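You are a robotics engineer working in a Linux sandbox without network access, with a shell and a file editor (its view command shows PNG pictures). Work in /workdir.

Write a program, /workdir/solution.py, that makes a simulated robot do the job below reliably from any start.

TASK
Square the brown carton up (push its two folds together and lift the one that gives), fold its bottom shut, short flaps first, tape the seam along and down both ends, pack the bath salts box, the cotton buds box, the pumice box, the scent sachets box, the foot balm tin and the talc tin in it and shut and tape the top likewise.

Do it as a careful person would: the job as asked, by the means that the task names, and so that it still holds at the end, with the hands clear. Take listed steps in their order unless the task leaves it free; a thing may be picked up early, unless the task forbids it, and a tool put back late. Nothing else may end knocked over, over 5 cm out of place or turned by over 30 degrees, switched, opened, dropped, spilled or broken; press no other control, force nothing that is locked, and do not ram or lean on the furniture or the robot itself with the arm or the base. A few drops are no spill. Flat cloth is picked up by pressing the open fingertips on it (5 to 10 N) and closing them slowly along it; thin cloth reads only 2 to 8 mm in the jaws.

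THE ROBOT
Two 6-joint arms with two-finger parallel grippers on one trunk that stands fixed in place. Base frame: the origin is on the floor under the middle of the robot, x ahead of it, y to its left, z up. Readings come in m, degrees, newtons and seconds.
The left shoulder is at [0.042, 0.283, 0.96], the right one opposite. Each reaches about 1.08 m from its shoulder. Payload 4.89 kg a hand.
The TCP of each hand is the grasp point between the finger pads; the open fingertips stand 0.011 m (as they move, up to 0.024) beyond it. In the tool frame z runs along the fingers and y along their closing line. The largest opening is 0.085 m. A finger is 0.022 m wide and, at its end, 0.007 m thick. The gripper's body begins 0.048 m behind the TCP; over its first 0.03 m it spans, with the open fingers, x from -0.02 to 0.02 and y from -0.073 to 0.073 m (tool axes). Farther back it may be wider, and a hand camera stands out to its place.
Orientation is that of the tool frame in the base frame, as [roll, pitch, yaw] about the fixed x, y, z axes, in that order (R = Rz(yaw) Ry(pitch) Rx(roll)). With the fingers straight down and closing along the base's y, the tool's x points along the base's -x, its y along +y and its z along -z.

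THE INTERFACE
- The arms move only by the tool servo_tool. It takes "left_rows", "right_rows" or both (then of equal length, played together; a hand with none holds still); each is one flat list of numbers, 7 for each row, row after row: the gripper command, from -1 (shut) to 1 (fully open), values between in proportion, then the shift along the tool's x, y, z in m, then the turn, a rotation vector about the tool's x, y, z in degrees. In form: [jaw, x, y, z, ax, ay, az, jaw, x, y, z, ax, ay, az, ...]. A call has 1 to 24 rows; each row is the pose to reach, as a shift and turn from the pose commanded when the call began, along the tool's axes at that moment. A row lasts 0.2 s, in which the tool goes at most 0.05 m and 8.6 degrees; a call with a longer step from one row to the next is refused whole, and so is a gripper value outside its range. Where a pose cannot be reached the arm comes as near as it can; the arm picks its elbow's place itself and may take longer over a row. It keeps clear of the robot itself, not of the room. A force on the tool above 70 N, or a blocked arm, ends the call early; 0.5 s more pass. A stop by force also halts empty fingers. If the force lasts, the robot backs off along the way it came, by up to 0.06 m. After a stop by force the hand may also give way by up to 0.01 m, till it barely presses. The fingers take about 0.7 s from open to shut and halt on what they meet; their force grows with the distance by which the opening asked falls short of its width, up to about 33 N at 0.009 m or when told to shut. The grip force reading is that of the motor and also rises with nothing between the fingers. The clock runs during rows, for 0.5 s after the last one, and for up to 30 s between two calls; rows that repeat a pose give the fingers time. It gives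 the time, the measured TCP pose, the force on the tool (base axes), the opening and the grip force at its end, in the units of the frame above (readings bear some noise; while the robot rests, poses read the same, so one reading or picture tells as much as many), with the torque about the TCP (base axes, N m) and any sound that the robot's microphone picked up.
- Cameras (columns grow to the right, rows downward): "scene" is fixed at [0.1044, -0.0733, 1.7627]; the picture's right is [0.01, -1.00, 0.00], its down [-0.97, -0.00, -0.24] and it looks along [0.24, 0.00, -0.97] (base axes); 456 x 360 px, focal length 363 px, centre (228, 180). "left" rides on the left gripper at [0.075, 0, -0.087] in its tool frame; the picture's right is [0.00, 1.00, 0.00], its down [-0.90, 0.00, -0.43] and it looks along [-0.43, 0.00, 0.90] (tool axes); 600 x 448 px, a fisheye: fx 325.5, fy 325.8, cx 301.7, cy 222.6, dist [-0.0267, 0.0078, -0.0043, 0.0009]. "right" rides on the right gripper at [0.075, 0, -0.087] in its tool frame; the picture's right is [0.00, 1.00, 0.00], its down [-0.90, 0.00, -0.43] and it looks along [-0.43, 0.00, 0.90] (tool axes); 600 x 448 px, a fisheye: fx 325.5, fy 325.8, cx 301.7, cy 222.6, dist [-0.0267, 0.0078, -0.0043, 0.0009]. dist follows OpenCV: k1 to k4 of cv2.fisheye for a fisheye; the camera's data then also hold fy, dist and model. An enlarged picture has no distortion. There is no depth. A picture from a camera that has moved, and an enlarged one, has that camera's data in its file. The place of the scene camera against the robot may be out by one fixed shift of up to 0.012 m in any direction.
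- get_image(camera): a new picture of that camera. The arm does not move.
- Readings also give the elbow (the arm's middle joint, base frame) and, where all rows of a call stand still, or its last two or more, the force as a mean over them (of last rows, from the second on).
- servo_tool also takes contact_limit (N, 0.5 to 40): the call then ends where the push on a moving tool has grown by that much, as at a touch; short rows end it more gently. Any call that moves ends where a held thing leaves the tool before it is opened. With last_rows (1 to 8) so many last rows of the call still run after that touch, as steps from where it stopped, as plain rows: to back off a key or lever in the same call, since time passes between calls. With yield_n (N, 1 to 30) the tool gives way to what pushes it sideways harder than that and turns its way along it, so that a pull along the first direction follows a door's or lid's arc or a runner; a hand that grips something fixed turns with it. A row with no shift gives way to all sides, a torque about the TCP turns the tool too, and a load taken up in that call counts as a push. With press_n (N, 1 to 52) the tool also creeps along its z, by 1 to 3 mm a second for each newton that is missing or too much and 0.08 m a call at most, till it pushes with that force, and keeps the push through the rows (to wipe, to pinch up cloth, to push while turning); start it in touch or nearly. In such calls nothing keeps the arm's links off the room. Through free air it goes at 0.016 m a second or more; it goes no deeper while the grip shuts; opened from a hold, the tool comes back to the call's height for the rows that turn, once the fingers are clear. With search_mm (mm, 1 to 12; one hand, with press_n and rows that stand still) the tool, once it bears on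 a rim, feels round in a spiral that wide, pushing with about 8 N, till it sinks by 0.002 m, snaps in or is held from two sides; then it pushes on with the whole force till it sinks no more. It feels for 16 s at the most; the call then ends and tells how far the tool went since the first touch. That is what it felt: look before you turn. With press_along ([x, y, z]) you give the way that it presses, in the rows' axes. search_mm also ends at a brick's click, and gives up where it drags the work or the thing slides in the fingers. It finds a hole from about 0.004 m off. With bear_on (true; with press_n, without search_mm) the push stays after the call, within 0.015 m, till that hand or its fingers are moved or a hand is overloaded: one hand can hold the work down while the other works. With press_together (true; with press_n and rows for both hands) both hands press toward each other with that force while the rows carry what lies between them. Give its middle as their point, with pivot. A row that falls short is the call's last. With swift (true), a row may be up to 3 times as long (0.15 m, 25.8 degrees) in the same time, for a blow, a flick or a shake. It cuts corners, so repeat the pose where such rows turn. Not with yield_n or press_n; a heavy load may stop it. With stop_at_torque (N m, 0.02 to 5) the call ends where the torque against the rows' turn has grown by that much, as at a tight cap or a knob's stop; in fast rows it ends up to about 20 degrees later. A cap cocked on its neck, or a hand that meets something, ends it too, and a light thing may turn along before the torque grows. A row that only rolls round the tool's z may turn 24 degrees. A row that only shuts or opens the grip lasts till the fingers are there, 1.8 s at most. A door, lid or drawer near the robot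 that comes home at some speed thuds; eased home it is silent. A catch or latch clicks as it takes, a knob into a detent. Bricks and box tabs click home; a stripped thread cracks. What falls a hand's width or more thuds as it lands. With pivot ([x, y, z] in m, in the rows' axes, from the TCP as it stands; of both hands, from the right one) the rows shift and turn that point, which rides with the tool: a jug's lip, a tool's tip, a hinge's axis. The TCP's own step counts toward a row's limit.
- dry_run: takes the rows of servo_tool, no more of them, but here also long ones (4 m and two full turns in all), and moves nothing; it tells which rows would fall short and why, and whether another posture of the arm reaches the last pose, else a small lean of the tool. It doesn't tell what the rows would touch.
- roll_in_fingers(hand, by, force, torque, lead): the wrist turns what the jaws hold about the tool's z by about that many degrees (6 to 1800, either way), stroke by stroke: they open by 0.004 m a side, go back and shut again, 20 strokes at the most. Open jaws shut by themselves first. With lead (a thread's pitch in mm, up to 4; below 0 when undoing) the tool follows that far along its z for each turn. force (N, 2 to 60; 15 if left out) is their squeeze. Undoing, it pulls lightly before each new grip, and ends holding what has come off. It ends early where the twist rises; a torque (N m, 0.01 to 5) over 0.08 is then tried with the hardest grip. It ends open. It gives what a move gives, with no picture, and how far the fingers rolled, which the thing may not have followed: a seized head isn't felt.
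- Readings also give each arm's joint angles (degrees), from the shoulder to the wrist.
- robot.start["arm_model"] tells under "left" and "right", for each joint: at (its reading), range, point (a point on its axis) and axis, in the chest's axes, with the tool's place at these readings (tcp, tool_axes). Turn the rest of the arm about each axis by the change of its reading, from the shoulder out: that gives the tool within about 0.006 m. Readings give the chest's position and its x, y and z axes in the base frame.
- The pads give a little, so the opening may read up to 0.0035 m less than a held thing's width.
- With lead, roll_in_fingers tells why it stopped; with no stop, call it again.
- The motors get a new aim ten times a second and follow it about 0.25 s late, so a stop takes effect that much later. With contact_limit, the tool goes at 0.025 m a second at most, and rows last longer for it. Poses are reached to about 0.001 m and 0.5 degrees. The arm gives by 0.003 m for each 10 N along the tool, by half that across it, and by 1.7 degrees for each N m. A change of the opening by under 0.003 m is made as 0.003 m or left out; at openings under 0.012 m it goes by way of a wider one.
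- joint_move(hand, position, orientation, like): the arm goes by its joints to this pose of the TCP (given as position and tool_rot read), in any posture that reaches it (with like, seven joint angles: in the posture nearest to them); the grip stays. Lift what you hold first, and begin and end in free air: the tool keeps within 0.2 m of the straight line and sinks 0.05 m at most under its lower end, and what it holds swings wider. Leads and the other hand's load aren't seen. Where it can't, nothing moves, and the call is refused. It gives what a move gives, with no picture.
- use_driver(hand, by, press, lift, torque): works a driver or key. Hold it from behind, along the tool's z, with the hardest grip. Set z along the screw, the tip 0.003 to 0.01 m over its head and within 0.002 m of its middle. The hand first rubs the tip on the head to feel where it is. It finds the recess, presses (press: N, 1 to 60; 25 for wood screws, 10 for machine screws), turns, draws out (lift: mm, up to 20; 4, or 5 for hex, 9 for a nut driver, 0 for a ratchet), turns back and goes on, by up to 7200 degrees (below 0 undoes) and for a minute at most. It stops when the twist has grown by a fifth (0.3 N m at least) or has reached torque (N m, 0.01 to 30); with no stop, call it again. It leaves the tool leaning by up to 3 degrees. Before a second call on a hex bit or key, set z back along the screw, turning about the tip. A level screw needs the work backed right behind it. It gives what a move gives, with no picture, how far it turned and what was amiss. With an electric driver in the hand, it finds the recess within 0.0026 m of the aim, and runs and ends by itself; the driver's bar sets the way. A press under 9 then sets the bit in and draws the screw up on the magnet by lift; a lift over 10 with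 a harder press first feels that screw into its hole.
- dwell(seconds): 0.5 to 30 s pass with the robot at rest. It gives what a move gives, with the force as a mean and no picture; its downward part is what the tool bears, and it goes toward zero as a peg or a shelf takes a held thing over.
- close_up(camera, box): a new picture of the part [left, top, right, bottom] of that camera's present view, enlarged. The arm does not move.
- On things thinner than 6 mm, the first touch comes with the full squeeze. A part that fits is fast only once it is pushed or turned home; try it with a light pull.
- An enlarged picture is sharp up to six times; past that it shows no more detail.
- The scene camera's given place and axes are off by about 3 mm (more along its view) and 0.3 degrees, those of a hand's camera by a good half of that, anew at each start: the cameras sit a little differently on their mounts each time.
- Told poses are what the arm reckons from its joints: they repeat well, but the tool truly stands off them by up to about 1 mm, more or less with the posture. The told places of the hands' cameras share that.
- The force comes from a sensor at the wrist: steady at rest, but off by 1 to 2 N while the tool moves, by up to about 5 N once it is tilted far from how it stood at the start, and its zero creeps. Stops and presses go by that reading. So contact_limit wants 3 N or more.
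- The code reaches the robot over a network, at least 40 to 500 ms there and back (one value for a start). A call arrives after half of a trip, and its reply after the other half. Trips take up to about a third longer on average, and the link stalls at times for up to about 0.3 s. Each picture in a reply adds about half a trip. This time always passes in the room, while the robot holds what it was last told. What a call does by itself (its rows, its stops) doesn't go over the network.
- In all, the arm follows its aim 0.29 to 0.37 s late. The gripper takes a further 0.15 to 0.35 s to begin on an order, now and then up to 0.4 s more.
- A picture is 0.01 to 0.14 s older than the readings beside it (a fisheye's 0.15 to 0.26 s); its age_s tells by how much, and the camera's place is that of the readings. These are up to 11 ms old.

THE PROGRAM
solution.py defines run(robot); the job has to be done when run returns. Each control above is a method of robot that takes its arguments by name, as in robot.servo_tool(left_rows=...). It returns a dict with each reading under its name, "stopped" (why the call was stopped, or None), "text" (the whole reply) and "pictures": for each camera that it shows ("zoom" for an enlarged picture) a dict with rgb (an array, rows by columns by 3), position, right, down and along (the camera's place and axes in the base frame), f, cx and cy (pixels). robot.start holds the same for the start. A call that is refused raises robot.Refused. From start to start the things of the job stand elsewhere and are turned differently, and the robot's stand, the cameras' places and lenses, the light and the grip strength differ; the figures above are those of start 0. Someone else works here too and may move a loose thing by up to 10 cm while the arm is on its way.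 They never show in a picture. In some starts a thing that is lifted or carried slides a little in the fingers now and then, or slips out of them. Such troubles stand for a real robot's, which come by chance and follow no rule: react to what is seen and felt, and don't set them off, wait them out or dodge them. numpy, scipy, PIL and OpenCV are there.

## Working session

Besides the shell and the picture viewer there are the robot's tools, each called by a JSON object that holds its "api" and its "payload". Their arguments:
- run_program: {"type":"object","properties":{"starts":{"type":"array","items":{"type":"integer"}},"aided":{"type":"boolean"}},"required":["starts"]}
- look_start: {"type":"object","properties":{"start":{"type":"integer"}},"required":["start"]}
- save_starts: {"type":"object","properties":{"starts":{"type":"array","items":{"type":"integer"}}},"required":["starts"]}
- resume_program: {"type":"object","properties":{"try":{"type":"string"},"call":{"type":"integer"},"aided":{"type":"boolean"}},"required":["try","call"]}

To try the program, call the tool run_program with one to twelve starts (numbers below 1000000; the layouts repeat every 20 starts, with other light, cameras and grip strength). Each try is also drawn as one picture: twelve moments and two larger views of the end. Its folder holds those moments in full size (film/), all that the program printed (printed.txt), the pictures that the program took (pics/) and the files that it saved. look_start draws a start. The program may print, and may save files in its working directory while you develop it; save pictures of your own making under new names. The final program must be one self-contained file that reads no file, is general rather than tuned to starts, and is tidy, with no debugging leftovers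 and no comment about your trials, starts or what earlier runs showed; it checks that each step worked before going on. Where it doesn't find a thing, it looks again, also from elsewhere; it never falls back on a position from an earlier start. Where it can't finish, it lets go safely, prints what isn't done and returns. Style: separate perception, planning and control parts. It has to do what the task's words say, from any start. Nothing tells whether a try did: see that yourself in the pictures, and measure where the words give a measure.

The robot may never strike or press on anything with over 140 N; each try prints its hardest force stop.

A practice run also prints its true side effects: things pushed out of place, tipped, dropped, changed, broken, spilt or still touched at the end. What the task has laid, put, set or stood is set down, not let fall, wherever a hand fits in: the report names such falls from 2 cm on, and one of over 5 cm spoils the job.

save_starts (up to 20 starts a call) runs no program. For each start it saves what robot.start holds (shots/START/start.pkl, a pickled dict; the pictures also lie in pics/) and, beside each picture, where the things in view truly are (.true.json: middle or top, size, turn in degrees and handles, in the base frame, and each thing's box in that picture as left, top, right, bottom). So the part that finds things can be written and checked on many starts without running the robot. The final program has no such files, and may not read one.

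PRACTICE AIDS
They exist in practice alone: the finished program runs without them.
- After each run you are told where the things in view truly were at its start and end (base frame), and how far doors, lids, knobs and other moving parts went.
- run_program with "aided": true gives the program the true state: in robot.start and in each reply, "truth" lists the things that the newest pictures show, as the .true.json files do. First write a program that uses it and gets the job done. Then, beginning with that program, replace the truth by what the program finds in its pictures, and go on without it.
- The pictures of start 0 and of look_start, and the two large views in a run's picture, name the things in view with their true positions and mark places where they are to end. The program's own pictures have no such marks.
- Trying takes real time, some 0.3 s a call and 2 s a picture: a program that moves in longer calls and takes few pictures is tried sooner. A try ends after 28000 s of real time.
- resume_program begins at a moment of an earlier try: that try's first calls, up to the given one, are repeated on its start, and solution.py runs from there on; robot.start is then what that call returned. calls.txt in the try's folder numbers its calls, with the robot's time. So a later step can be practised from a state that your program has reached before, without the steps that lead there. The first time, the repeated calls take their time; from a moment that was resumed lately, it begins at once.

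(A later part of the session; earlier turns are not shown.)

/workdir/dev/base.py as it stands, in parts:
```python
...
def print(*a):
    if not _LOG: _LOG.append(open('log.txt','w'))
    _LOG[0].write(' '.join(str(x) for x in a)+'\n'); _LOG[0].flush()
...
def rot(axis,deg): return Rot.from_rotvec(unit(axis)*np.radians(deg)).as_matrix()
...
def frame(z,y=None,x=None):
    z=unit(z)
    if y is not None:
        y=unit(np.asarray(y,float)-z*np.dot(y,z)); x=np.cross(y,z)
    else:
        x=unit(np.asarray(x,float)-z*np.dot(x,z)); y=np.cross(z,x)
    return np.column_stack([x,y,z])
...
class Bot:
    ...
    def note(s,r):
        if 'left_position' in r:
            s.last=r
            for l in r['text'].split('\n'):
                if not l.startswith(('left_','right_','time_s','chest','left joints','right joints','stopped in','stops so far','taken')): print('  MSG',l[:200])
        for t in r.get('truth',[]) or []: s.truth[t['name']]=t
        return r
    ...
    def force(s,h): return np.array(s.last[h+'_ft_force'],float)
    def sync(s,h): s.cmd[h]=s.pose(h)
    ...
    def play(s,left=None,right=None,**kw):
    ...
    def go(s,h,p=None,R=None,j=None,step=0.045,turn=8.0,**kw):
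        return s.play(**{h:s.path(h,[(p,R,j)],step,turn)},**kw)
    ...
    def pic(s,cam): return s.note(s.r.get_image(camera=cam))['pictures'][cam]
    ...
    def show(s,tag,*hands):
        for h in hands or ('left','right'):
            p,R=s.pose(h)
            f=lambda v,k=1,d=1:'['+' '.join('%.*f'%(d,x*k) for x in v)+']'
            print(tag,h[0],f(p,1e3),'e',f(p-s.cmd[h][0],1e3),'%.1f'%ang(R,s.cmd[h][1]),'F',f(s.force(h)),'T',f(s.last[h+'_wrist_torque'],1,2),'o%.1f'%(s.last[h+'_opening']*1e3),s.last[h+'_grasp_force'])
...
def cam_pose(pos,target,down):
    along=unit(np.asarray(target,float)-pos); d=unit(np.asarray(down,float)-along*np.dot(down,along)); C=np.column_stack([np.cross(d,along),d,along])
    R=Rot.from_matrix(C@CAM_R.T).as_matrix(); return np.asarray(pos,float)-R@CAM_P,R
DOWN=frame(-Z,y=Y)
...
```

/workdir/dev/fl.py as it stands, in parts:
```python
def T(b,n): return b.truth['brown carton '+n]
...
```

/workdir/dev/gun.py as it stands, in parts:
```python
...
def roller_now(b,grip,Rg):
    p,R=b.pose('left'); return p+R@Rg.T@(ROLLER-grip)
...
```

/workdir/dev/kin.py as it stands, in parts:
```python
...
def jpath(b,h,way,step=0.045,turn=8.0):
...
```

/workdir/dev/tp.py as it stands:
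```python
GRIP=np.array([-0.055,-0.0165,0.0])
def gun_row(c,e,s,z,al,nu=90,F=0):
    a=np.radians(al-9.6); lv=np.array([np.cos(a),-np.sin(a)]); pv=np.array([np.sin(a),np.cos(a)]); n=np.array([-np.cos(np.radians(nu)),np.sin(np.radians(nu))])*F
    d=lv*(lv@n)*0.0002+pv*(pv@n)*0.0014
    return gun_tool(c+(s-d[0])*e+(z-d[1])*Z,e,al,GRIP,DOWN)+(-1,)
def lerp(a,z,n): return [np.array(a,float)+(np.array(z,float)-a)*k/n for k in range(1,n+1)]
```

```bash
cd /workdir && cat dev/base.py dev/kin.py dev/gun.py dev/tp.py
```

```text
import numpy as np, cv2, json, time
from scipy.spatial.transform import Rotation as Rot
np.set_printoptions(precision=4, suppress=True, linewidth=160)
_LOG=[]
def print(*a):
    if not _LOG: _LOG.append(open('log.txt','w'))
    _LOG[0].write(' '.join(str(x) for x in a)+'\n'); _LOG[0].flush()
def unit(v):
    v=np.asarray(v,float); return v/np.linalg.norm(v)
def rot(axis,deg): return Rot.from_rotvec(unit(axis)*np.radians(deg)).as_matrix()
X,Y,Z=np.eye(3)
def frame(z,y=None,x=None):
    z=unit(z)
    if y is not None:
        y=unit(np.asarray(y,float)-z*np.dot(y,z)); x=np.cross(y,z)
    else:
        x=unit(np.asarray(x,float)-z*np.dot(x,z)); y=np.cross(z,x)
    return np.column_stack([x,y,z])
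def rpy(R): return Rot.from_matrix(R).as_euler('xyz',degrees=True)
def ang(Ra,Rb): return np.degrees(Rot.from_matrix(Ra.T@Rb).magnitude())
class Bot:
    def __init__(s,robot):
        s.r=robot; s.last=robot.start; s.cmd={}; s.jaw={}
        s.truth={}
        s.note(robot.start)
        for h in ('left','right'):
            s.cmd[h]=s.pose(h); s.jaw[h]=float(np.clip(s.last[h+'_opening']/0.0425-1,-1,1))
            if s.last[h+'_grasp_force']>5: s.jaw[h]=-1.0
    def note(s,r):
        if 'left_position' in r:
            s.last=r
            for l in r['text'].split('\n'):
                if not l.startswith(('left_','right_','time_s','chest','left joints','right joints','stopped in','stops so far','taken')): print('  MSG',l[:200])
        for t in r.get('truth',[]) or []: s.truth[t['name']]=t
        return r
    def pose(s,h):
        return np.array(s.last[h+'_position'],float), Rot.from_euler('xyz',s.last[h+'_tool_rot'],degrees=True).as_matrix()
    def force(s,h): return np.array(s.last[h+'_ft_force'],float)
    def sync(s,h): s.cmd[h]=s.pose(h)
    def rows(s,h,poses):
        p0,R0=s.cmd[h]; out=[]
        for p,R,j in poses:
            out+=[float(j)]+list(map(float,R0.T@(p-p0)))+list(map(float,Rot.from_matrix(R0.T@R).as_rotvec(degrees=True)))
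        return out
    def play(s,left=None,right=None,**kw):
        tr={h:v for h,v in (('left',left),('right',right)) if v}
        n=max(len(v) for v in tr.values())
        tr={h:v+[v[-1]]*(n-len(v)) for h,v in tr.items()}
        for i in range(0,n,24):
            part={h:v[i:i+24] for h,v in tr.items()}
            r=s.note(s.r.servo_tool(**{h+'_rows':s.rows(h,v) for h,v in part.items()},**kw))
            for h,v in part.items():
                s.jaw[h]=v[-1][2]
                if r['stopped'] or 'hand out of reach' in r['text']: s.sync(h)
                else: s.cmd[h]=(v[-1][0].copy(),v[-1][1].copy())
            if r['stopped'] or 'hand out of reach' in r['text']:
                print('STOP',(r['stopped'] or 'short')[:70]); break
        return r
    def path(s,h,way,step=0.045,turn=8.0):
        p0,R0=s.cmd[h]; j0=s.jaw[h]; out=[]
        for w in way:
            p,R,j=(list(w)+[None,None])[:3]
            p=p0 if p is None else np.asarray(p,float); R=R0 if R is None else R; j=j0 if j is None else j
            rv=Rot.from_matrix(R0.T@R).as_rotvec()
            n=int(max(1,np.ceil(np.linalg.norm(p-p0)/step-1e-9),np.ceil(np.degrees(np.linalg.norm(rv))/turn-1e-9)))
            for k in range(1,n+1):
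                out.append((p0+(p-p0)*k/n,R0@Rot.from_rotvec(rv*k/n).as_matrix(),j))
            p0,R0,j0=p,R,j
        return out
    def go(s,h,p=None,R=None,j=None,step=0.045,turn=8.0,**kw):
        return s.play(**{h:s.path(h,[(p,R,j)],step,turn)},**kw)
    def both(s,L,Rr,step=0.045,turn=8.0,**kw):
        return s.play(left=s.path('left',L,step,turn),right=s.path('right',Rr,step,turn),**kw)
    def grip(s,h,j,n=4):
        p,R=s.cmd[h]; return s.play(**{h:[(p,R,j)]*n})
    def pic(s,cam): return s.note(s.r.get_image(camera=cam))['pictures'][cam]
    def zoom(s,cam,box): return s.note(s.r.close_up(camera=cam,box=[float(v) for v in box]))['pictures']['zoom']
    def show(s,tag,*hands):
        for h in hands or ('left','right'):
            p,R=s.pose(h)
            f=lambda v,k=1,d=1:'['+' '.join('%.*f'%(d,x*k) for x in v)+']'
            print(tag,h[0],f(p,1e3),'e',f(p-s.cmd[h][0],1e3),'%.1f'%ang(R,s.cmd[h][1]),'F',f(s.force(h)),'T',f(s.last[h+'_wrist_torque'],1,2),'o%.1f'%(s.last[h+'_opening']*1e3),s.last[h+'_grasp_force'])
CAM_P=np.array([0.075,0,-0.087]); CAM_R=np.column_stack([[0,1,0],[-0.9035,0,-0.4285],[-0.4285,0,0.9035]])
def cam_pose(pos,target,down):
    along=unit(np.asarray(target,float)-pos); d=unit(np.asarray(down,float)-along*np.dot(down,along)); C=np.column_stack([np.cross(d,along),d,along])
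    R=Rot.from_matrix(C@CAM_R.T).as_matrix(); return np.asarray(pos,float)-R@CAM_P,R
DOWN=frame(-Z,y=Y)

ZB=0.748
def walls(b,cam='scene',box=None):
    b.truth={}
    if box: b.zoom(cam,box)
    else: b.pic(cam)
    sh=lambda k:''.join(w[0] if w not in('back','bottom') else {'back':'k','bottom':'B'}[w] for w in k.split()[2:]) or 'C'
    print('   ',' '.join('%s=%s'%(sh(k),v.get('now') if 'now' in v else (v.get('centre') or v.get('top'),v.get('yaw'),v.get('tilt'))) for k,v in sorted(b.truth.items()) if k.startswith('brown')))
SIDE={'left':1.0,'right':-1.0}
Q_LOW=np.array([-170,-95,2,-66,-170,-175.]); Q_HIGH=np.array([170,112,164,273,170,175.])
UPPER,FORE,OFFSET,WRIST,HAND=0.425,0.3922,0.1337,0.100,0.242
def shoulder(h): return np.array([0.06,0.42*SIDE[h],0.96])
def fk(h,q):
    s=SIDE[h]; q1,q2,q4,q5,q6,q7=np.radians(q); psi=-s*q1
    r=np.array([np.cos(psi),np.sin(psi),0]); n=np.array([-r[1],r[0],0]); d=lambda a:r*np.sin(a)+Z*np.cos(a)
    S=shoulder(h); E=S+UPPER*d(q2); W1=E+FORE*d(q2+q4); W2=W1-s*OFFSET*n; a=d(q2+q4-q5+np.pi/2); W3=W2+WRIST*a
    z=-s*n*np.cos(q6)+np.cross(n,a)*np.sin(q6); x=-a*np.cos(q7)+s*np.cross(z,a)*np.sin(q7)
    return W3+HAND*z,np.column_stack([x,np.cross(z,x),z]),dict(S=S-s*0.138*n,E0=E-s*0.138*n,E=E,W1=W1,W2=W2,W3=W3)
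def ik(h,p,R,flip=1):
    s=SIDE[h]; z=R[:,2]; w=p-HAND*z-shoulder(h); rho=np.hypot(w[0],w[1])
    if rho<OFFSET+1e-3: return None
    psi=np.arctan2(w[1],w[0])+s*np.arcsin(OFFSET/rho)
    r=np.array([np.cos(psi),np.sin(psi),0]); n=np.array([-r[1],r[0],0])
    q6=flip*np.arccos(np.clip(-s*n@z,-1,1)); a=np.cross(z,n); a=flip*a/(np.linalg.norm(a)+1e-12)
    v=w-WRIST*a; vr,vz=v@r,v[2]; c=(vr*vr+vz*vz-UPPER**2-FORE**2)/(2*UPPER*FORE)
    if abs(c)>1: return None
    q4=np.arccos(c); q2=np.arctan2(vr,vz)-np.arctan2(FORE*np.sin(q4),UPPER+FORE*c)
    q5=q2+q4+np.pi/2-np.arctan2(a@r,a[2]); q7=np.arctan2(s*np.cross(z,a)@R[:,0],-a@R[:,0])
    q=np.degrees([-s*psi,q2,q4,q5,q6,q7]); q[3]=(q[3]+76.5)%360-76.5
    return q
def joints(b,h): return np.delete(np.array(b.last[h+'_joint angles'],float),2)
def jpath(b,h,way,step=0.045,turn=8.0):
    q0=ik(h,*b.cmd[h]); j=b.jaw[h]; out=[]
    for w in way:
        j=w[2] if len(w)>2 else j; q1=ik(h,w[0],w[1]); n=1
        while True:
            P=[fk(h,q0+(q1-q0)*k/n)[:2] for k in range(n+1)]
            if all(np.linalg.norm(a[0]-c[0])<step and ang(a[1],c[1])<turn for a,c in zip(P[:-1],P[1:])): break
            n+=1
        out+=[(p,R,j) for p,R in P[1:]]; q0=q1
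    return out
def capsules(h,q,opening=0.06):
    s=SIDE[h]; p,R,P=fk(h,q); n=unit(P['E0']-P['E']); u=unit(P['E']-shoulder(h)); f=unit(P['W1']-P['E']); a=unit(P['W3']-P['W2']); z=R[:,2]
    S=P['S']; E=P['E']+0.007*n; W1=P['W1']+0.007*n; T=lambda *v:p+R@np.array(v,float); y=opening/2+0.008
    return [('sh',S-0.1*n,S+0.02*n,0.06),('upper',S,S+0.4*u,0.05),('elbow',E+0.02*n,E+0.14*n,0.055),('fore',E+0.01*f,E+0.39*f,0.038),
      ('w1',W1-0.02*n,W1+0.12*n,0.04),('w2',P['W2']-0.01*a,P['W2']+0.11*a,0.04),('w3',P['W3']-0.02*z,P['W3']+0.06*z,0.04),('base',T(0,0,-0.18),T(0,0,-0.1),0.04),
      ('block',T(-0.04,0,-0.098),T(0,0,-0.098),0.022),('knuckle',T(0,-0.053,-0.065),T(0,0.053,-0.065),0.022),('cam',T(0.06,0,-0.11),T(0.075,0,-0.1),0.025),('f1',T(0,y,0.01),T(0,y+0.01,-0.05),0.011),('f2',T(0,-y,0.01),T(0,-y-0.01,-0.05),0.011)]
def capdist(A,B):
    t=np.linspace(0,1,21)[:,None]; best=[]
    for na,a0,a1,ra in A:
        for nb,b0,b1,rb in B:
            best.append((np.linalg.norm((a0+(a1-a0)*t)[:,None]-(b0+(b1-b0)*t)[None],axis=-1).min()-ra-rb,na,nb))
    return min(best)
ROLLER=np.array([0.1412,-0.0497,0.0])
def gun_axes(e,al):
    a=np.radians(al); u=e*np.cos(a)-Z*np.sin(a); v=-e*np.sin(a)-Z*np.cos(a)
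    return np.column_stack([u,v,np.cross(u,v)])
def gun_tool(r,e,al,grip,Rg):
    G=gun_axes(e,al); return r+G@(grip-ROLLER),G@Rg
def roller_now(b,grip,Rg):
    p,R=b.pose('left'); return p+R@Rg.T@(ROLLER-grip)
def aim(b,cam,P,half):
    pic=b.last_pic.get(cam)
def zoom_at(b,h,P,half):
    p,R=b.pose(h); q=CAM_R.T@(R.T@(P-p)-CAM_P); r=np.hypot(q[0],q[1]); th=np.arctan2(r,q[2]); uv=np.array([301.7,222.6])+325.5*th*q[:2]/r
    uv=np.clip(uv,[half*1.33,half],[600-half*1.33,448-half])
    return b.zoom(h,[uv[0]-half*1.33,uv[1]-half,uv[0]+half*1.33,uv[1]+half])
GRIP=np.array([-0.055,-0.0165,0.0])
def gun_row(c,e,s,z,al,nu=90,F=0):
    a=np.radians(al-9.6); lv=np.array([np.cos(a),-np.sin(a)]); pv=np.array([np.sin(a),np.cos(a)]); n=np.array([-np.cos(np.radians(nu)),np.sin(np.radians(nu))])*F
    d=lv*(lv@n)*0.0002+pv*(pv@n)*0.0014
    return gun_tool(c+(s-d[0])*e+(z-d[1])*Z,e,al,GRIP,DOWN)+(-1,)
def lerp(a,z,n): return [np.array(a,float)+(np.array(z,float)-a)*k/n for k in range(1,n+1)]
```

```bash
cd /workdir && cat dev/sq.py dev/fl.py dev/e8.py dev/e9.py dev/e13.py mk.sh last.sh lg.sh
```

```text
def tipl(j): return 0.011+0.013*np.sqrt(max(0,1-((j+1)/2)**2.2)) if j<1 else 0.011
def square5(b,robot):
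    c=np.array([0.444,0.254,ZB])
    RL=frame(-Z,x=Y); RR=frame(-Z,x=-Y)
    j=0.2; tip=0.0206
    b.both([(c+[0,0.19,0.12],RL,j)],[(c+[0,-0.11,0.1],RR,j),(c+[0,-0.11,0.045],RR,j)])
    b.go('right',c+[0,-0.11,0.02],contact_limit=4)
    b.go('right',b.cmd['right'][0]-0.0025*Z,step=0.001); b.show('press','right')
    b.go('right',b.cmd['right'][0]+0.03*Y,step=0.006); b.show('drag','right')
    b.go('right',b.cmd['right'][0]+0.03*Z); walls(b)
    c=np.array(b.truth['brown carton']['centre'])*[1,1,0]+ZB*Z
    S=c+[0,0.11,0]; Hb=c+[0,-0.11,0.003]; M=c+[0,-0.26,0]
    h=tip+0.0015
    b.both([(S+[0,0.022,0.06],RL),(S+[0,0.022,h],)],[(M+[0,-0.022,0.06],),(M+[0,-0.022,h],)])
    b.both([(S+[0,0.0075,h],RL)],[(M+[0,-0.0075,h],RR)],step=0.005); b.show('push')
    def poses(a,bb,pre):
        ar,br=np.radians([a,bb])
        ps=Hb+[0,0.22*np.cos(ar),0.22*np.sin(ar)]; pm=Hb+[0,-0.15*np.cos(br),0.15*np.sin(br)]
        d=unit(ps-pm); t=0.003*np.sin(np.radians(a+bb)/2)
        R1=rot(X,-max(0,bb-70))@RL; R2=rot(X,max(0,a-70))@RR
        return (ps+d*(t-pre)+R1@np.array([0.011,0,-tip+0.0025]),R1,j),(pm-d*(t-pre)+R2@np.array([0.011,0,-tip+0.0015]),R2,j)
    def through(keys):
        keys=np.array(keys,float); L=[];Rr=[]
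        for k0,k1 in zip(keys[:-1],keys[1:]):
            n=int(np.ceil(max(abs(k1[0]-k0[0])/2,abs(k1[1]-k0[1])/3)))
            for i in range(1,n+1):
                l,r=poses(*(k0+(k1-k0)*i/n)); L.append(l); Rr.append(r)
        b.play(left=L,right=Rr); b.show('a%d b%d'%tuple(keys[-1][:2]))
    through([(2,0,.0035),(10,0,.003),(22,0,.001),(30,5,0.001),(33,20,0.001),(35,40,0.001),(38,52,0.001),(42,68,.001),(45,85,.001),(46,89,.001)]); walls(b)
    through([(46,89,.001),(38,70,.001),(20,70,.001),(6,72,.001),(3,66,0)]); 
    b.both([(b.cmd['left'][0]+[0,0.015,0],),(b.cmd['left'][0]+[0,0.015,0.12],)],[(b.cmd['right'][0]+[0,-0.04,0],),(b.cmd['right'][0]+[0,-0.06,0.03],)],step=0.01); walls(b)
def quarter(b,robot,c,a,half,h0,h1,sign,tau=52,j=0.3,squeeze=0.0025):
    """a: axis to left hand; c: centre xy on board; rotation by sign*90 about a"""
    tip=0.0198; t=np.radians(tau)
    def pose(side,phi,gap,dz=0,lift=True):
        f=np.radians(phi); Q=rot(a,sign*(phi-45)); n=a*side
        back=n*np.cos(t)+Q@Z*np.sin(t); x=unit(n-back*np.dot(n,back)); R=frame(-back,x=x)
        h=h0*np.cos(f)+h1*np.sin(f)+dz
        return (c+h*Z+n*(half+gap)+0.011*x+back*tip,R,j)
    b.both([pose(1,0,0.035,0.08),pose(1,0,0.035)],[pose(-1,0,0.045,0.08),pose(-1,0,0.045)]); b.show('q ready')
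    f0={h:b.force(h) for h in ('left','right')}
    def rel(tag): print(tag,b.force('left')-f0['left'],b.force('right')-f0['right'])
    b.both([pose(1,0,0.0)],[pose(-1,0,0.0)],step=0.005); rel('touch')
    b.both([pose(1,0,-squeeze)],[pose(-1,0,-squeeze)],step=0.002); rel('squeeze'); walls(b)
    ph=np.arange(0,91,5); dz=[0.008]*len(ph)
    b.play(left=[pose(1,p,-squeeze,d) for p,d in zip(ph,dz)],right=[pose(-1,p,-squeeze,d) for p,d in zip(ph,dz)]); rel('turned'); walls(b)
    b.both([pose(1,90,-squeeze,0)],[pose(-1,90,-squeeze,0)],step=0.002); rel('down')
    b.both([pose(1,90,0.03)],[pose(-1,90,0.03)],step=0.005); walls(b)
    b.both([pose(1,90,0.05,0.1)],[pose(-1,90,0.05,0.1)])
def centre(b):
    T=b.truth; g=lambda n:np.array(T[n]['centre']) if n in T else None
    for p,q in (('brown carton left wall','brown carton right wall'),('brown carton','brown carton back wall')):
        if g(p) is not None and g(q) is not None: return (g(p)+g(q))/2
def T(b,n): return b.truth['brown carton '+n]
def flap_pose(piv,out,beta,lever,lean,j,tip,gap=0.0,cam=1):
    be=np.radians(beta); d=Z*np.cos(be)-out*np.sin(be); n=out*np.cos(be)+Z*np.sin(be)
    l=np.radians(lean); back=Z*np.cos(l)+out*np.sin(l); x=out*np.cos(l)-Z*np.sin(l)
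    return (piv+d*lever+n*(0.0015+gap+0.011*abs(np.dot(x,n)))+back*tip,frame(-back,x=x*cam),j)
def flaps(b,names):
    c=(np.array(T(b,names[0])['pivot'])+T(b,names[1])['pivot'])/2; res=[]
    for n in names:
        p=np.array(T(b,n)['pivot']); o=unit(np.cross(T(b,n)['axis'],Z)); o*=np.sign(np.dot(o,p-c)); res.append((p,o))
    return res
def lookall(b):
    T0=dict(b.truth); walls(b); T0.update(b.truth); b.truth=T0
def run(robot):
    b=Bot(robot); j=0.4; tip=0.0187
    (pl,ol),(pr,orr)=flaps(b,['left bottom flap','right bottom flap'])
    e=unit(pl-pr)
    def P(be,k=1,gap=0,lev=0.062):
        o=unit(ol*(1-k)+e*k)
        return flap_pose(pl,o,be,lev,25,j,tip,gap),flap_pose(pr,-o,be,lev,25,j,tip,gap)
    l,r=P(0,0,0.02); b.both([l],[r]); b.note(robot.dwell(seconds=0.5)); f0=[b.force('left'),b.force('right')]
    def arc(b0,b1,k0=1,k1=1):
        n=max(4,int(abs(b1-b0)/5)+1); s=list(zip(np.linspace(b0,b1,n),np.linspace(k0,k1,n)))
        r=b.play(left=[P(*x)[0] for x in s],right=[P(*x)[1] for x in s]); b.note(robot.dwell(seconds=0.5)); print(b1,b.force('left')-f0[0],b.force('right')-f0[1]); lookall(b)
        return not r['stopped'] and np.linalg.norm(b.force('left')-f0[0])<25
    arc(0,3,0,0); arc(3,6,0,1)
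    for b0,b1 in [(6,15),(15,35),(35,60),(60,80),(80,95),(95,115),(115,130),(130,142)]:
        if not arc(b0,b1): break
    arc(b1,90); arc(90,60)
    b.both([(b.cmd['left'][0]+0.08*Z+0.03*ol,)],[(b.cmd['right'][0]+0.08*Z+0.03*orr,)],step=0.02); lookall(b)
def sz(b,P,half):
    pic=b.r.start['pictures'].get('scene') or b.pic('scene'); q=np.array([pic['right'],pic['down'],pic['along']])@(P-pic['position']); uv=np.array([pic['cx'],pic['cy']])+pic['f']*q[:2]/q[2]
    return b.zoom('scene',[uv[0]-half*1.27,uv[1]-half,uv[0]+half*1.27,uv[1]+half])
def run(robot):
    b=Bot(robot)
    c=np.array([0.3995,0.2585,0.925]); e=rot(Z,-82.5)@X; w=np.cross(Z,e)
    def A(be,out=0,j=-1,lam=60):
        r=np.radians(be); d=Z*np.cos(r)+w*np.sin(r); n=-w*np.cos(r)+Z*np.sin(r); l=np.radians(lam); back=-e*np.sin(l)+d*np.cos(l)
        return (c-w*0.075+n*0.0015+d*0.061-0.103*e+back*out,frame(-back,x=-e*np.cos(l)-d*np.sin(l)),j)
    RR=frame(-Z,x=e); jb=-0.06
    def B(be,gap=0,up=0,s=-0.01):
        r=np.radians(be); d=Z*np.cos(r)-w*np.sin(r); n=w*np.cos(r)+Z*np.sin(r)
        return (c+w*0.075+d*0.055+n*(0.003+gap)-0.02*w+(0.0215+up)*Z+s*e,RR,jb)
    RH=frame(-Z,x=-w); H=lambda z:(c+0.022*w+z*Z+Z*0.011,RH,1.0)
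    b.both([(b.cmd['left'][0]+0.06*Z,)],[(b.cmd['right'][0]+0.04*Z,)])
    l=A(0,0.08,0)
    b.play(right=jpath(b,'right',[H(0.1)]),left=jpath(b,'left',[(l[0]+0.03*Z,l[1],0),l])); b.show('swung')
    b.both([A(0,0,0)],[H(0.03)],step=0.02); b.note(robot.dwell(seconds=0.5)); f0=[b.force('left'),b.force('right')]
    def rep(t): b.note(robot.dwell(seconds=0.5)); print(t,b.force('left')-f0[0],b.last['left_wrist_torque'],b.force('right')-f0[1],b.last['left_opening']); lookall(b)
    b.go('right',*H(-0.007),step=0.01); b.grip('left',-1); rep('hold')
    b.play(left=[A(x) for x in range(5,41,5)]); rep(40)
    b.play(left=[A(x) for x in range(45,71,5)]); rep(70)
    b.go('right',*H(0.1),step=0.02); rep('up')
    b.play(right=jpath(b,'right',[B(0,0.015,0.04)])); b.go('right',*B(0,0.015)); b.go('right',*B(0),step=0.006); rep('B')
    b.play(right=[B(x) for x in range(5,41,5)]); rep(40)
    b.play(right=[B(x) for x in range(45,71,5)]); rep(70)
    b.grip('left',-0.7); b.go('left',*A(70,0.07,-0.7),step=0.02); rep('out')
    b.play(right=[B(x) for x in (75,80,85,88)]); rep(88)
    b.play(right=[B(90)]); rep(90); b.show('hold','right')
    # outline of the hand
    p=np.array([0.42,0.42,1.2]); zt=unit([-0.3,-1,0])
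    b.go('left',b.cmd['left'][0]+0.2*Z)
    for R,j in ((frame(zt,x=np.cross(zt,Z)),-1),(frame(zt,x=Z),-1),(frame(zt,x=Z),0.0),(frame(zt,x=Z),1)):
        b.play(left=jpath(b,'left',[(p,R,j)])); b.grip('left',j); b.show('outline','left'); print(rpy(R)); b.pic('scene')
    g=np.array([0.458,0.516,0.777]); G=rot(Z,-2)
    grip=np.array([-0.055,-0.0165,0.0]); Rg=DOWN
    p=g+G@grip; R=G@Rg
    b.play(left=jpath(b,'left',[(np.array([p[0],p[1],1.08]),R,0.3)]))
    b.play(left=b.path('left',[(p+0.1*Z,R,0.3),(p,R,0.3)])); b.show('at')
    b.grip('left',-1); b.show('grip','left')
    b.go('left',p+0.03*Z,step=0.015); b.go('left',p+0.3*Z+0.05*Y)
    b.play(left=jpath(b,'left',[gun_tool(c-0.2*e+0.0*Z,e,60,grip,Rg),gun_tool(c-0.15*e-0.04*Z,e,60,grip,Rg)])); b.show('ready','left'); lookall(b)
def run(robot):
    b=Bot(robot)
    c=np.array([0.3945,0.244,0.925]); e=rot(Z,-84)@X; w=np.cross(Z,e)
    b.go('right',b.cmd['right'][0]-0.03*Z,contact_limit=14); b.go('right',b.cmd['right'][0]-0.004*Z,step=0.002); b.show('press','right')
    f0=b.force('left')
    def rep(t):
        r=roller_now(b,GRIP,DOWN)-c; print(t,'roller %.1f %.1f %.1f'%(r@e*1e3,r@w*1e3,r[2]*1e3),'F',np.round(np.array([e,w,Z])@(b.force('left')-f0),1),'R',np.round(np.array([e,w,Z])@b.force('right'),1),'o',b.last['left_opening'])
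    G=lambda *a:gun_row(c,e,*a)
    def run_(keys,t): b.play(left=[G(*k) for k in keys]); rep(t)
    b.go('left',*G(-0.14,-0.06,60)); f0=b.force('left')
    b.go('left',*G(-0.11,-0.06,60),contact_limit=3); rep('touch'); s0=(roller_now(b,GRIP,DOWN)-c)@e; F=4.5
    run_(lerp((s0,-0.06,60,0,0),(s0,-0.06,60,0,F),2)+lerp((s0,-0.06,60,0,F),(s0,-0.03,60,0,F),4),'wall')
    run_(lerp((s0,-0.03,60,0,F),(s0,0.0,60,0,F),4),'wall')
    R=0.0145; zt=0.0157
    run_([(s0+R-R*np.cos(np.radians(a)),zt-R+R*np.sin(np.radians(a)),60+a/9,a,F) for a in range(15,91,15)],'corner')
    run_(lerp((s0+R,zt,70,90,F),(-0.07,zt,70,90,6),5),'top')
    o=e*0.342-w*0.94; back=Z*0.4226+o*0.9063; RH=frame(-back,x=o); H=lambda z:(c+0.05*e-0.055*w+(z+0.013)*Z+back*0.0235,RH,-0.5)
    b.go('right',b.cmd['right'][0]+0.06*Z+0.03*e,step=0.03)
    b.play(right=jpath(b,'right',[cam_pose(c-0.12*w+0.1*e+0.1*Z,c-0.1*e,Z),H(0.06),H(0.02)])); b.go('right',*H(-0.01),contact_limit=10); b.go('right',b.pose('right')[0]-0.008*Z,step=0.003); rep('held')
    s1=s0+0.25
    run_(lerp((-0.07,zt,70,90,6),(0.02,zt,70,90,6),9),'top')
    run_(lerp((0.02,zt,70,90,6),(s1-R,zt,70,90,F),9),'top')
    arc=[(s1-R+R*np.sin(np.radians(a)),zt-R+R*np.cos(np.radians(a)),70+a*80/90,90+a,F) for a in np.arange(7.5,91,7.5)]
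    run_(arc[:6],'corner'); run_(arc[6:],'corner')
    run_(lerp((s1,zt-R,150,180,F),(s1,-0.03,150,180,F),5),'wall')
    run_(lerp((s1,-0.03,150,180,F),(s1,-0.06,150,180,F),5),'wall')
    run_(lerp((s1,-0.06,150,180,F),(s1+0.004,-0.06,150,180,0),3),'off')
    b.go('right',b.cmd['right'][0]+0.03*Z-0.04*w,step=0.015)
    b.play(right=jpath(b,'right',[cam_pose(c-0.21*w+0.19*e-0.01*Z,c+0.12*e+0.02*Z,Z)])); rep('look'); P=c+0.135*e-0.035*Z; zoom_at(b,'right',P,85)
    for d in (0.016,0.03,0.044,0.06):
        run_(lerp((s1+d-0.012,-0.06,150,180,0),(s1+d,-0.06,150,180,0),2),'out'); zoom_at(b,'right',P,85)
    b.play(left=jpath(b,'left',[G(0.18,0.1,120)[:2],G(-0.25,0.15,60)[:2]])); b.play(right=jpath(b,'right',[cam_pose(c-0.2*w+0.25*e+0.12*Z,c+0.05*e,Z)])); b.pic('right'); lookall(b)
#!/bin/bash
cat dev/base.py "$@" > solution.py; python3 -m py_compile solution.py
#!/bin/bash
ls -d runs/* | tail -1
#!/bin/bash
d=${1:-$(./last.sh)}; date; cat $d/log.txt | sed 's/i=(.*None)//; s/ T \[[^o]*o/ o/; s/ e \[[^F]*F/ F/; s/[a-z][Bt]f=-\?0.[0-3] *//g; s/STOP stopped in row/STOP/; s/: the force on the tool changed.*//' | cut -c1-${2:-220}
```

View /workdir/runs/026_start5/film.png

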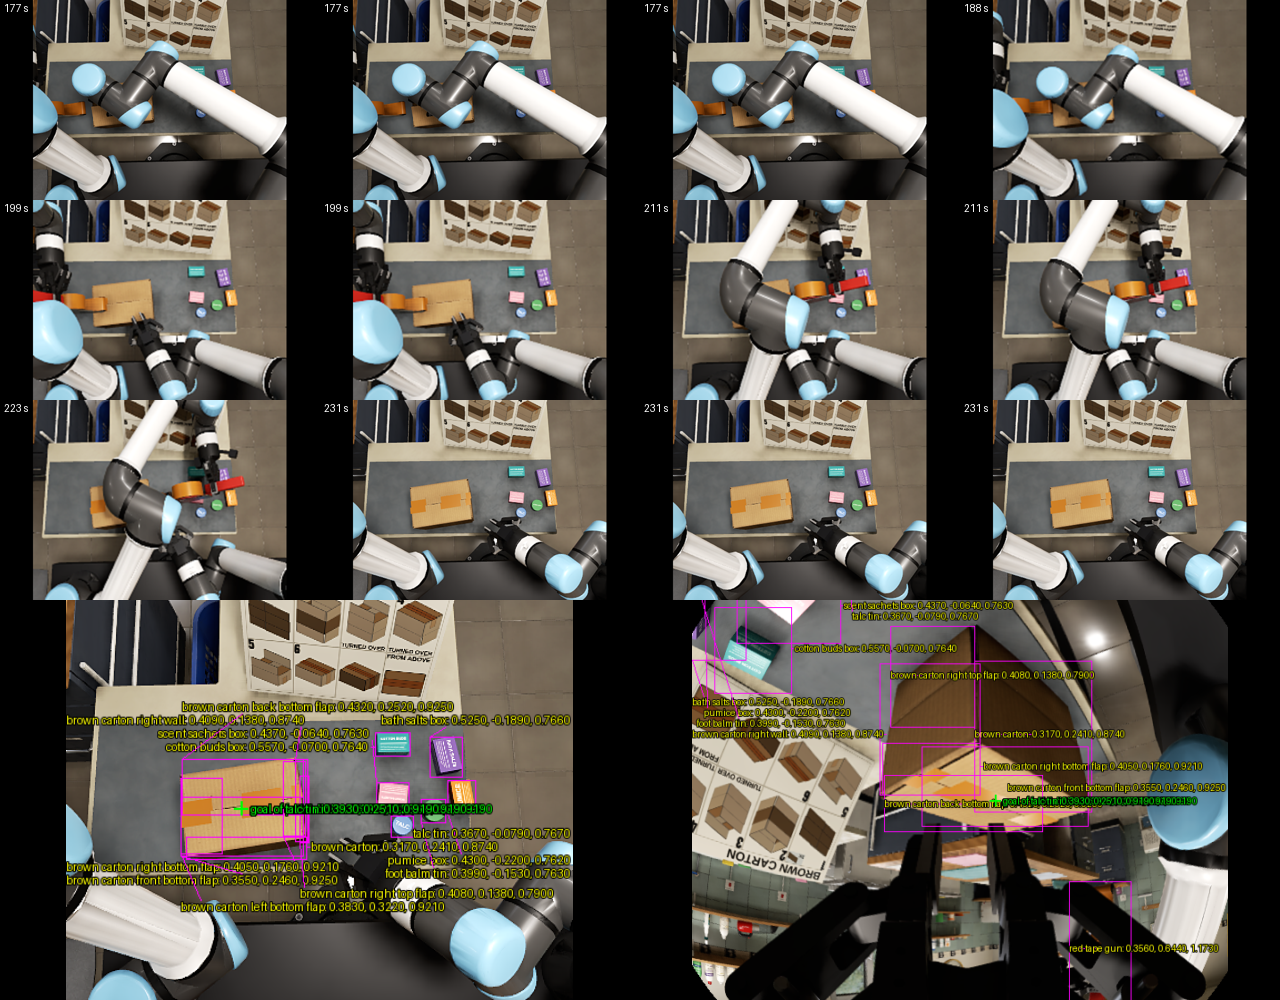

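```bash
cd /workdir && ./lg.sh runs/026_start5; ls runs/026_start5 runs/026_start5/pics | head -40; cat dev/vis.py; cat tools_montage.py; cat tmp/lib.py
```

```text
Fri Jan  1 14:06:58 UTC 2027
press r [397.7 268.8 945.9] F [-1.0 -0.2 25.5] o43.9 7.5
STOP 1 (left hand)
touch roller -125.4 -2.4 -60.0 F [0.6 0.2 0.1] R [0.  0.2 6.9] o 0.0221
wall roller -123.9 -0.3 -28.1 F [-2.4 -0.  -0.4] R [0.2 0.1 7.1] o 0.0221
wall roller -123.0 -0.6 3.3 F [-1.9 -0.   0.1] R [0.4 0.3 7.2] o 0.0221
corner roller -114.0 -0.8 14.3 F [-1.7  0.3  1.3] R [0.  1.1 6.7] o 0.0221
  MSG heard: rip
top roller -71.8 -0.1 15.3 F [-0.2 -0.1  3.1] R [-0.1 -0.1  5. ] o 0.0221
  MSG heard: rip
held roller -71.9 0.0 15.2 F [ 0.1 -0.   2.8] R [-1.5  0.3  1.7] o 0.0221
  MSG heard: snap, rip
top roller 17.5 -0.1 14.9 F [-0.5  0.3  4.3] R [-1.3  0.6  1.5] o 0.0216
  MSG heard: rip
top roller 105.9 0.2 14.8 F [0.  0.  0.6] R [-1.4  0.4  1.3] o 0.0221
corner roller 116.8 -0.0 13.9 F [0.  0.  0.1] R [-1.4 -0.1  1.6] o 0.0221
  MSG heard: snap, rip
corner roller 122.0 0.7 6.5 F [1.1 0.3 1.4] R [-1.7  0.3  2.1] o 0.0221
wall roller 122.0 0.7 -25.8 F [ 0.8 -0.2  0.6] R [-1.6  0.5  1.6] o 0.0221
wall roller 121.5 1.1 -54.3 F [ 0.6 -0.3  0.7] R [-1.5  0.5  1.6] o 0.0221
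off roller 128.3 0.3 -57.4 F [-0.1  0.3  0.1] R [-1.3  0.2  1.9] o 0.0221
look roller 128.3 0.4 -57.3 F [0.  0.3 0.3] R [-1.8  0.7  0.9] o 0.0221
out roller 140.2 0.4 -57.6 F [0.  0.3 0.1] R [-1.6  0.7  1.1] o 0.0221
out roller 154.4 0.5 -57.1 F [0.1 0.3 0.1] R [-1.7  0.7  1. ] o 0.0221
out roller 168.3 0.6 -57.0 F [ 0.1 -0.2 -0.1] R [-1.5  1.1  0.9] o 0.0221
out roller 184.5 0.2 -56.7 F [0.1 0.4 0.2] R [-1.9  0.5  1.1] o 0.0221
  MSG the left forearm leant on something, up to 54 N
  MSG heard: snap
  MSG hardest press of base, trunk or arm so far: 54 N
  MSG the left forearm leant on something, up to 55 N
  MSG hardest press of base, trunk or arm so far: 55 N
    
runs/026_start5:
calls.txt
film
film.png
log.txt
pics
printed.txt
solution.py

runs/026_start5/pics:
159_scene.json
159_scene.png
184_zoom.json
184_zoom.png
186_zoom.json
186_zoom.png
188_zoom.json
188_zoom.png
190_zoom.json
190_zoom.png
193_zoom.json
193_zoom.png
196_right.json
196_right.png
197_scene.json
197_scene.png
import numpy as np, cv2, json
np.set_printoptions(precision=4, suppress=True, linewidth=160)
def load(f):
    d=json.load(open(f[:-4]+'.json')); p={k:(np.array(v) if isinstance(v,list) else v) for k,v in d.items()}
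    p['rgb']=cv2.imread(f)[:,:,::-1].copy(); return p
def axes(p):
    C=np.column_stack([p['right'],p['down'],p['along']]).astype(float); u,s,vt=np.linalg.svd(C); return u@vt
def project(p,P):
    P=np.asarray(P,float); q=(P-p['position'])@axes(p)
    if p.get('model')=='fisheye':
        r=np.hypot(q[...,0],q[...,1]); th=np.arctan2(r,q[...,2]); k=p['dist']
        d=th*(1+k[0]*th**2+k[1]*th**4+k[2]*th**6+k[3]*th**8)/np.maximum(r,1e-9)
        return np.stack([p['cx']+p['f']*d*q[...,0],p['cy']+p['fy']*d*q[...,1]],-1)
    z=np.maximum(q[...,2],1e-6)
    return np.stack([p['cx']+p['f']*q[...,0]/z,p['cy']+p['f']*q[...,1]/z],-1)
def ray(p,uv):
    uv=np.asarray(uv,float); a=(uv[...,0]-p['cx'])/p['f']; b=(uv[...,1]-p['cy'])/p.get('fy',p['f'])
    if p.get('model')=='fisheye':
        d=np.hypot(a,b); th=d.copy(); k=p['dist']
        for _ in range(8): th=d/(1+k[0]*th**2+k[1]*th**4+k[2]*th**6+k[3]*th**8)
        s=np.sin(th)/np.maximum(d,1e-9); q=np.stack([a*s,b*s,np.cos(th)],-1)
    else: q=np.stack([a,b,np.ones_like(a)],-1)
    return q@axes(p).T
def hit(p,uv,z):
    d=ray(p,uv); return p['position']+d*((z-p['position'][2])/d[...,2])[...,None]
def rect(p,o,ex,ey,w,h,res):
    j,i=np.meshgrid(np.arange(int(w/res)),np.arange(int(h/res)))
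    P=np.asarray(o,float)+j[...,None]*res*np.asarray(ex,float)+i[...,None]*res*np.asarray(ey,float)
    uv=project(p,P).astype(np.float32)-0.5
    return cv2.remap(p['rgb'],uv[...,0],uv[...,1],cv2.INTER_LINEAR)
def grid(im,res,x0,y0,step=0.01,sy=1):
    im=im.copy(); ov=im.copy(); n=step/res
    for k in range(int(im.shape[1]/n)+1):
        cv2.line(ov,(int(k*n),0),(int(k*n),im.shape[0]),(0,255,0),1)
        if k%2==0: cv2.putText(im,'%d'%round((x0+k*step)*1000),(int(k*n)+1,10),0,0.35,(255,255,0),1)
    for k in range(int(im.shape[0]/n)+1):
        cv2.line(ov,(0,int(k*n)),(im.shape[1],int(k*n)),(0,255,0),1)
        if k%2==0: cv2.putText(im,'%d'%round((y0+sy*k*step)*1000),(1,int(k*n)-1),0,0.35,(255,255,0),1)
    return cv2.addWeighted(im,0.8,ov,0.2,0)
import sys,cv2,numpy as np
def montage(files,cols,scale,out,labels=None):
    ims=[]
    for i,f in enumerate(files):
        im=cv2.imread(f) if isinstance(f,str) else f
        im=cv2.resize(im,None,fx=scale,fy=scale,interpolation=cv2.INTER_CUBIC if scale>1 else cv2.INTER_AREA)
        lab=labels[i] if labels else (f[-28:] if isinstance(f,str) else str(i))
        cv2.putText(im,lab,(3,13),0,0.42,(0,255,255),1)
        ims.append(im)
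    h=max(i.shape[0] for i in ims); w=max(i.shape[1] for i in ims)
    rows=(len(ims)+cols-1)//cols
    M=np.zeros((rows*h,cols*w,3),np.uint8)
    for k,im in enumerate(ims):
        M[k//cols*h:k//cols*h+im.shape[0],k%cols*w:k%cols*w+im.shape[1]]=im
    cv2.imwrite(out,M)
if __name__=='__main__':
    montage(sys.argv[4:],int(sys.argv[2]),float(sys.argv[3]),sys.argv[1])
exec(open('dev/base.py').read().replace("def print","def print_"))
for f in ('kin','fl','gun'): exec(open(f'dev/{f}.py').read())
np.set_printoptions(precision=1,suppress=True,linewidth=160)
```

View /workdir/start0/pics/000_scene.png

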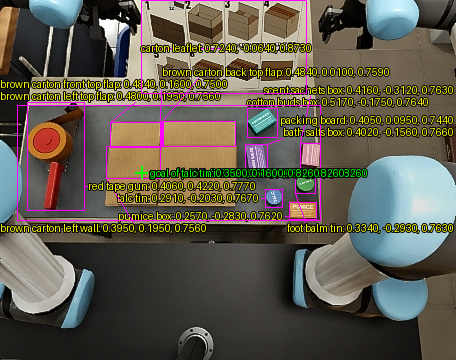

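```bash
cd /workdir && cat > dev/e14.py <<'EOF'
def run(robot):
    b=Bot(robot)
    c=np.array([0.3945,0.244,0.925]); e=rot(Z,-84)@X; w=np.cross(Z,e)
    def bear(F):
        p,R=b.cmd['right']; r=b.play(right=[(p,R,b.jaw['right'])]*10,press_n=F,press_along=list(map(float,R.T@-Z)),bear_on=True); b.sync('right'); b.show('bear','right')
    bear(22)
    f0=b.force('left')
    def rep(t):
        r=roller_now(b,GRIP,DOWN)-c; print(t,'roller %.1f %.1f %.1f'%(r@e*1e3,r@w*1e3,r[2]*1e3),'F',np.round(np.array([e,w,Z])@(b.force('left')-f0),1),'R',np.round(np.array([e,w,Z])@b.force('right'),1),'o',b.last['left_opening'],'t',b.last['time_s'])
    G=lambda *a:gun_row(c,e,*a)
    b.go('left',*G(-0.14,-0.06,70)); b.note(robot.dwell(seconds=0.5)); f0=b.force('left'); print('f0',np.array([e,w,Z])@f0)
    b.go('left',*G(-0.126,-0.06,70),step=0.005); rep('near')
    here=[np.array([-0.126,-0.06,70.])]
    def press(keys,nu,F,t):
        """keys: nominal (s,z,al); rows are relative to nominal pose at the start"""
        p0,R0,_=G(*here[0]); d=e*np.cos(np.radians(nu))-Z*np.sin(np.radians(nu)); rows=[]
        for k in keys:
            p,R,_=G(*k); rows+=[-1.0]+list(map(float,R0.T@(p-p0)))+list(map(float,Rot.from_matrix(R0.T@R).as_rotvec(degrees=True)))
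        r=b.note(robot.servo_tool(left_rows=rows,press_n=F,press_along=list(map(float,R0.T@d)))); here[0]=np.array(keys[-1]); rep(t+' '+str(r['stopped']))
    s0=-0.126
    press([(s0,-0.06,70)]*8,0,6,'touch')
    press([(s0,-0.06,70)]*8,0,6,'again')
    press(lerp((s0,-0.06,70),(s0,-0.03,70),6),0,6,'wall')
    press(lerp((s0,-0.03,70),(s0,0.0,70),6),0,6,'wall')
    b.sync('left')
EOF
./mk.sh dev/kin.py dev/fl.py dev/gun.py dev/tp.py dev/e14.py
```

```text
(no output)
```

{"api": "resume_program", "payload": {"try": "021_start5", "call": 128, "aided": true}}

```text
start 5: the program ran to its end; ended at 193 s after 8 calls; force stops 0; side effects: gift carton back bottom is still touched; gift carton front bottom is still touched; tape gun is still touched; picture: runs/027_start5/film.png
truly, at the start (base frame, m): brown carton middle [0.444, 0.254, 0.75], turned -90.0 degrees; bath salts box middle [0.525, -0.189, 0.766], turned -170.0 degrees; brown carton inside top [0.4, 0.255, 0.826], turned -90.0 degrees; cotton buds box middle [0.557, -0.069, 0.764], turned -90.0 degrees; pumice box middle [0.43, -0.219, 0.762], turned 6.0 degrees; scent sachets box middle [0.437, -0.064, 0.763], turned 82.0 degrees; foot balm tin middle [0.399, -0.153, 0.763], turned 80.0 degrees; talc tin middle [0.367, -0.079, 0.767], turned -113.0 degrees; red tape gun middle [0.458, 0.516, 0.777], turned -2.0 degrees; brown carton left top flap middle [0.53, 0.289, 0.756], turned to 0.0 degrees (shut 90.0, open 0.0); brown carton front top flap middle [0.533, 0.254, 0.75], turned to 0.0 degrees (shut 90.0, open 0.0); brown carton right top flap middle [0.528, 0.069, 0.752], turned to -0.0 degrees (shut 90.0, open 0.0); carton leaflet middle [0.771, 0.047, 0.873], turned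 -97.0 degrees; brown carton left wall middle [0.445, 0.29, 0.756], turned to 2.0 degrees (shut 90.0, open 0.0); brown carton right wall middle [0.443, 0.069, 0.752], turned to 2.0 degrees (shut 90.0, open 0.0); brown carton back top flap middle [0.532, 0.104, 0.759], turned to 0.0 degrees (shut 90.0, open 0.0)
truly, at the end (base frame, m): brown carton middle [0.319, 0.239, 0.874], turned -84.0 degrees; bath salts box middle [0.525, -0.189, 0.766], turned -170.0 degrees; brown carton inside top [0.395, 0.246, 0.919], turned -84.0 degrees; cotton buds box middle [0.557, -0.07, 0.764], turned -90.0 degrees; pumice box middle [0.43, -0.22, 0.762], turned 6.0 degrees; scent sachets box middle [0.437, -0.064, 0.763], turned 82.0 degrees; talc tin middle [0.367, -0.079, 0.767], turned -113.0 degrees; brown carton back bottom flap middle [0.434, 0.245, 0.925], turned to 90.3 degrees (shut 90.0, open 0.0); brown carton front bottom flap middle [0.357, 0.242, 0.925], turned to 90.3 degrees (shut 90.0, open 0.0); brown carton left bottom flap middle [0.388, 0.317, 0.921], turned to 90.0 degrees (shut 90.0, open 0.0); red tape gun middle [0.371, 0.464, 1.04], turned -86.0 degrees; brown carton right bottom flap middle [0.404, 0.17, 0.921], turned to 90.0 degrees (shut 90.0, open 0.0); brown carton back wall middle [0.472, 0.249, 0.874], turned to 92.0 degrees (shut 90.0, open 0.0); brown carton right wall middle [0.407, 0.132, 0.874], turned to 88.0 degrees (shut 90.0, open 0.0); brown carton left top flap middle [0.385, 0.355, 0.79], turned to 0.0 degrees (shut 90.0, open 0.0); brown carton front top flap middle [0.32, 0.239, 0.786], turned to 0.7 degrees (shut 90.0, open 0.0)
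truly, parts that move: brown carton left top flap turns from 90 (shut) to 0 (open) degrees: 0 at the start, 0 to 0 on the way, 0 at the end; brown carton front top flap turns from 90 (shut) to 0 (open) degrees: 0 at the start, 0 to 1.7 on the way, 0.7 at the end; brown carton right top flap turns from 90 (shut) to 0 (open) degrees: -0 at the start, -0 to -0 on the way, -0 at the end; brown carton left wall turns from 90 (shut) to 0 (open) degrees: 2 at the start, 2 to 2 on the way, 2 at the end; brown carton right wall turns from 90 (shut) to 0 (open) degrees: 2 at the start, 2 to 88.2 on the way, 88 at the end; brown carton back top flap turns from 90 (shut) to 0 (open) degrees: 0 at the start, 0 to 0 on the way, 0 at the end; brown carton back bottom flap turns from 90 (shut) to 0 (open) degrees: 66 at the start, 66 to 90.3 on the way, 90.3 at the end; brown carton front bottom flap turns from 90 (shut) to 0 (open) degrees: 70.2 at the start, 70.2 to 90.3 on the way, 90.3 at the end
```

```bash
cd /workdir && ./lg.sh
```

```text
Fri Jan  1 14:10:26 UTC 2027
bear r [398.2 268.9 947.7] F [0.4 1.6 11.4] o42.3 1.4
f0 [-4.7107 -0.812  -7.5   ]
near roller -126.3 -2.2 -59.1 F [-1.8  0.4  0.1] R [-0.1 -0.2 21.4] o 0.0221 t 183.9
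touch None roller -126.2 -1.9 -59.4 F [-1.4  0.5  0.2] R [ 0.3 -0.3 21.4] o 0.0216 t 186.4
again None roller -126.2 -1.9 -59.3 F [-1.3  0.2  0.1] R [-0.2 -0.3 21.5] o 0.0216 t 188.8
wall None roller -125.8 -1.5 -29.0 F [-0.1  0.1 -0.4] R [ 0.1 -0.  21.2] o 0.0216 t 190.8
wall None roller -125.3 -1.4 0.6 F [-1.5  0.5 -0.3] R [ 0.3  0.2 21.2] o 0.0216 t 192.8
```

```bash
cd /workdir
cat > dev/e14.py <<'EOF'
def run(robot):
    b=Bot(robot)
    c=np.array([0.3945,0.244,0.925]); e=rot(Z,-84)@X; w=np.cross(Z,e)
    def bear(F,n=10):
        p,R=b.cmd['right']; r=b.play(right=[(p,R,b.jaw['right'])]*n,press_n=F,press_along=list(map(float,R.T@-Z)),bear_on=True); b.sync('right'); b.show('bear','right')
    bear(24)
    f0=b.force('left')
    def rep(t):
        r=roller_now(b,GRIP,DOWN)-c; print(t,'roller %.1f %.1f %.1f'%(r@e*1e3,r@w*1e3,r[2]*1e3),'F',np.round(np.array([e,w,Z])@(b.force('left')-f0),1),'R',np.round(np.array([e,w,Z])@b.force('right'),1),'o',b.last['left_opening'],'t',b.last['time_s'])
    G=lambda *a:gun_row(c,e,*a)
    b.go('left',*G(-0.14,-0.06,70)); b.note(robot.dwell(seconds=0.5)); f0=b.force('left'); print('f0',np.array([e,w,Z])@f0)
    b.go('left',*G(-0.126,-0.06,70),step=0.005); rep('near')
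    here=[np.array([-0.126,-0.06,70.])]
    def press(keys,nu,F,t):
        """keys: nominal (s,z,al); rows are relative to nominal pose at the start"""
        p0,R0,_=G(*here[0]); d=e*np.cos(np.radians(nu))-Z*np.sin(np.radians(nu)); rows=[]
        for k in keys:
            p,R,_=G(*k); rows+=[-1.0]+list(map(float,R0.T@(p-p0)))+list(map(float,Rot.from_matrix(R0.T@R).as_rotvec(degrees=True)))
        kw=dict(press_n=float(max(1,F-f0@d)),press_along=list(map(float,R0.T@d))) if F else {}
        r=b.note(robot.servo_tool(left_rows=rows,**kw)); here[0]=np.array(keys[-1]); rep(t+' '+str(r['stopped']))
    s0=-0.126; F=7
    press([(s0,-0.06,70)]*10,0,F,'touch')
    press(lerp((s0,-0.06,70),(s0,-0.03,70),6),0,F,'wall')
    press(lerp((s0,-0.03,70),(s0,0.0,70),6),0,F,'wall')
    R=0.015
    arc=[(s0+R-R*np.cos(np.radians(a)),R*np.sin(np.radians(a)),70) for a in range(9,91,9)]
    press(arc[:5],25,F,'corner'); press(arc[5:],65,F,'corner')
    press(lerp(arc[-1],(-0.07,R,70),8),90,F,'top')
    o=e*0.342-w*0.94; back=Z*0.4226+o*0.9063; RH=frame(-back,x=o); H=lambda z:(c+0.05*e-0.055*w+(z+0.013)*Z+back*0.0235,RH,-0.5)
    b.sync('right'); b.go('right',b.cmd['right'][0]+0.06*Z+0.03*e,step=0.03)
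    b.play(right=jpath(b,'right',[cam_pose(c-0.12*w+0.1*e+0.1*Z,c-0.1*e,Z),H(0.06),H(0.02)])); b.go('right',*H(-0.01),contact_limit=6); bear(24,16); rep('held')
    press(lerp((-0.07,R,70),(0.02,R,70),9),90,F,'top')
    s1=0.124
    press(lerp((0.02,R,70),(s1-R,R,70),9),90,F,'top')
    b.sync('left'); b.pic('scene')
EOF
./mk.sh dev/kin.py dev/fl.py dev/gun.py dev/tp.py dev/e14.py
```

```text
(no output)
```

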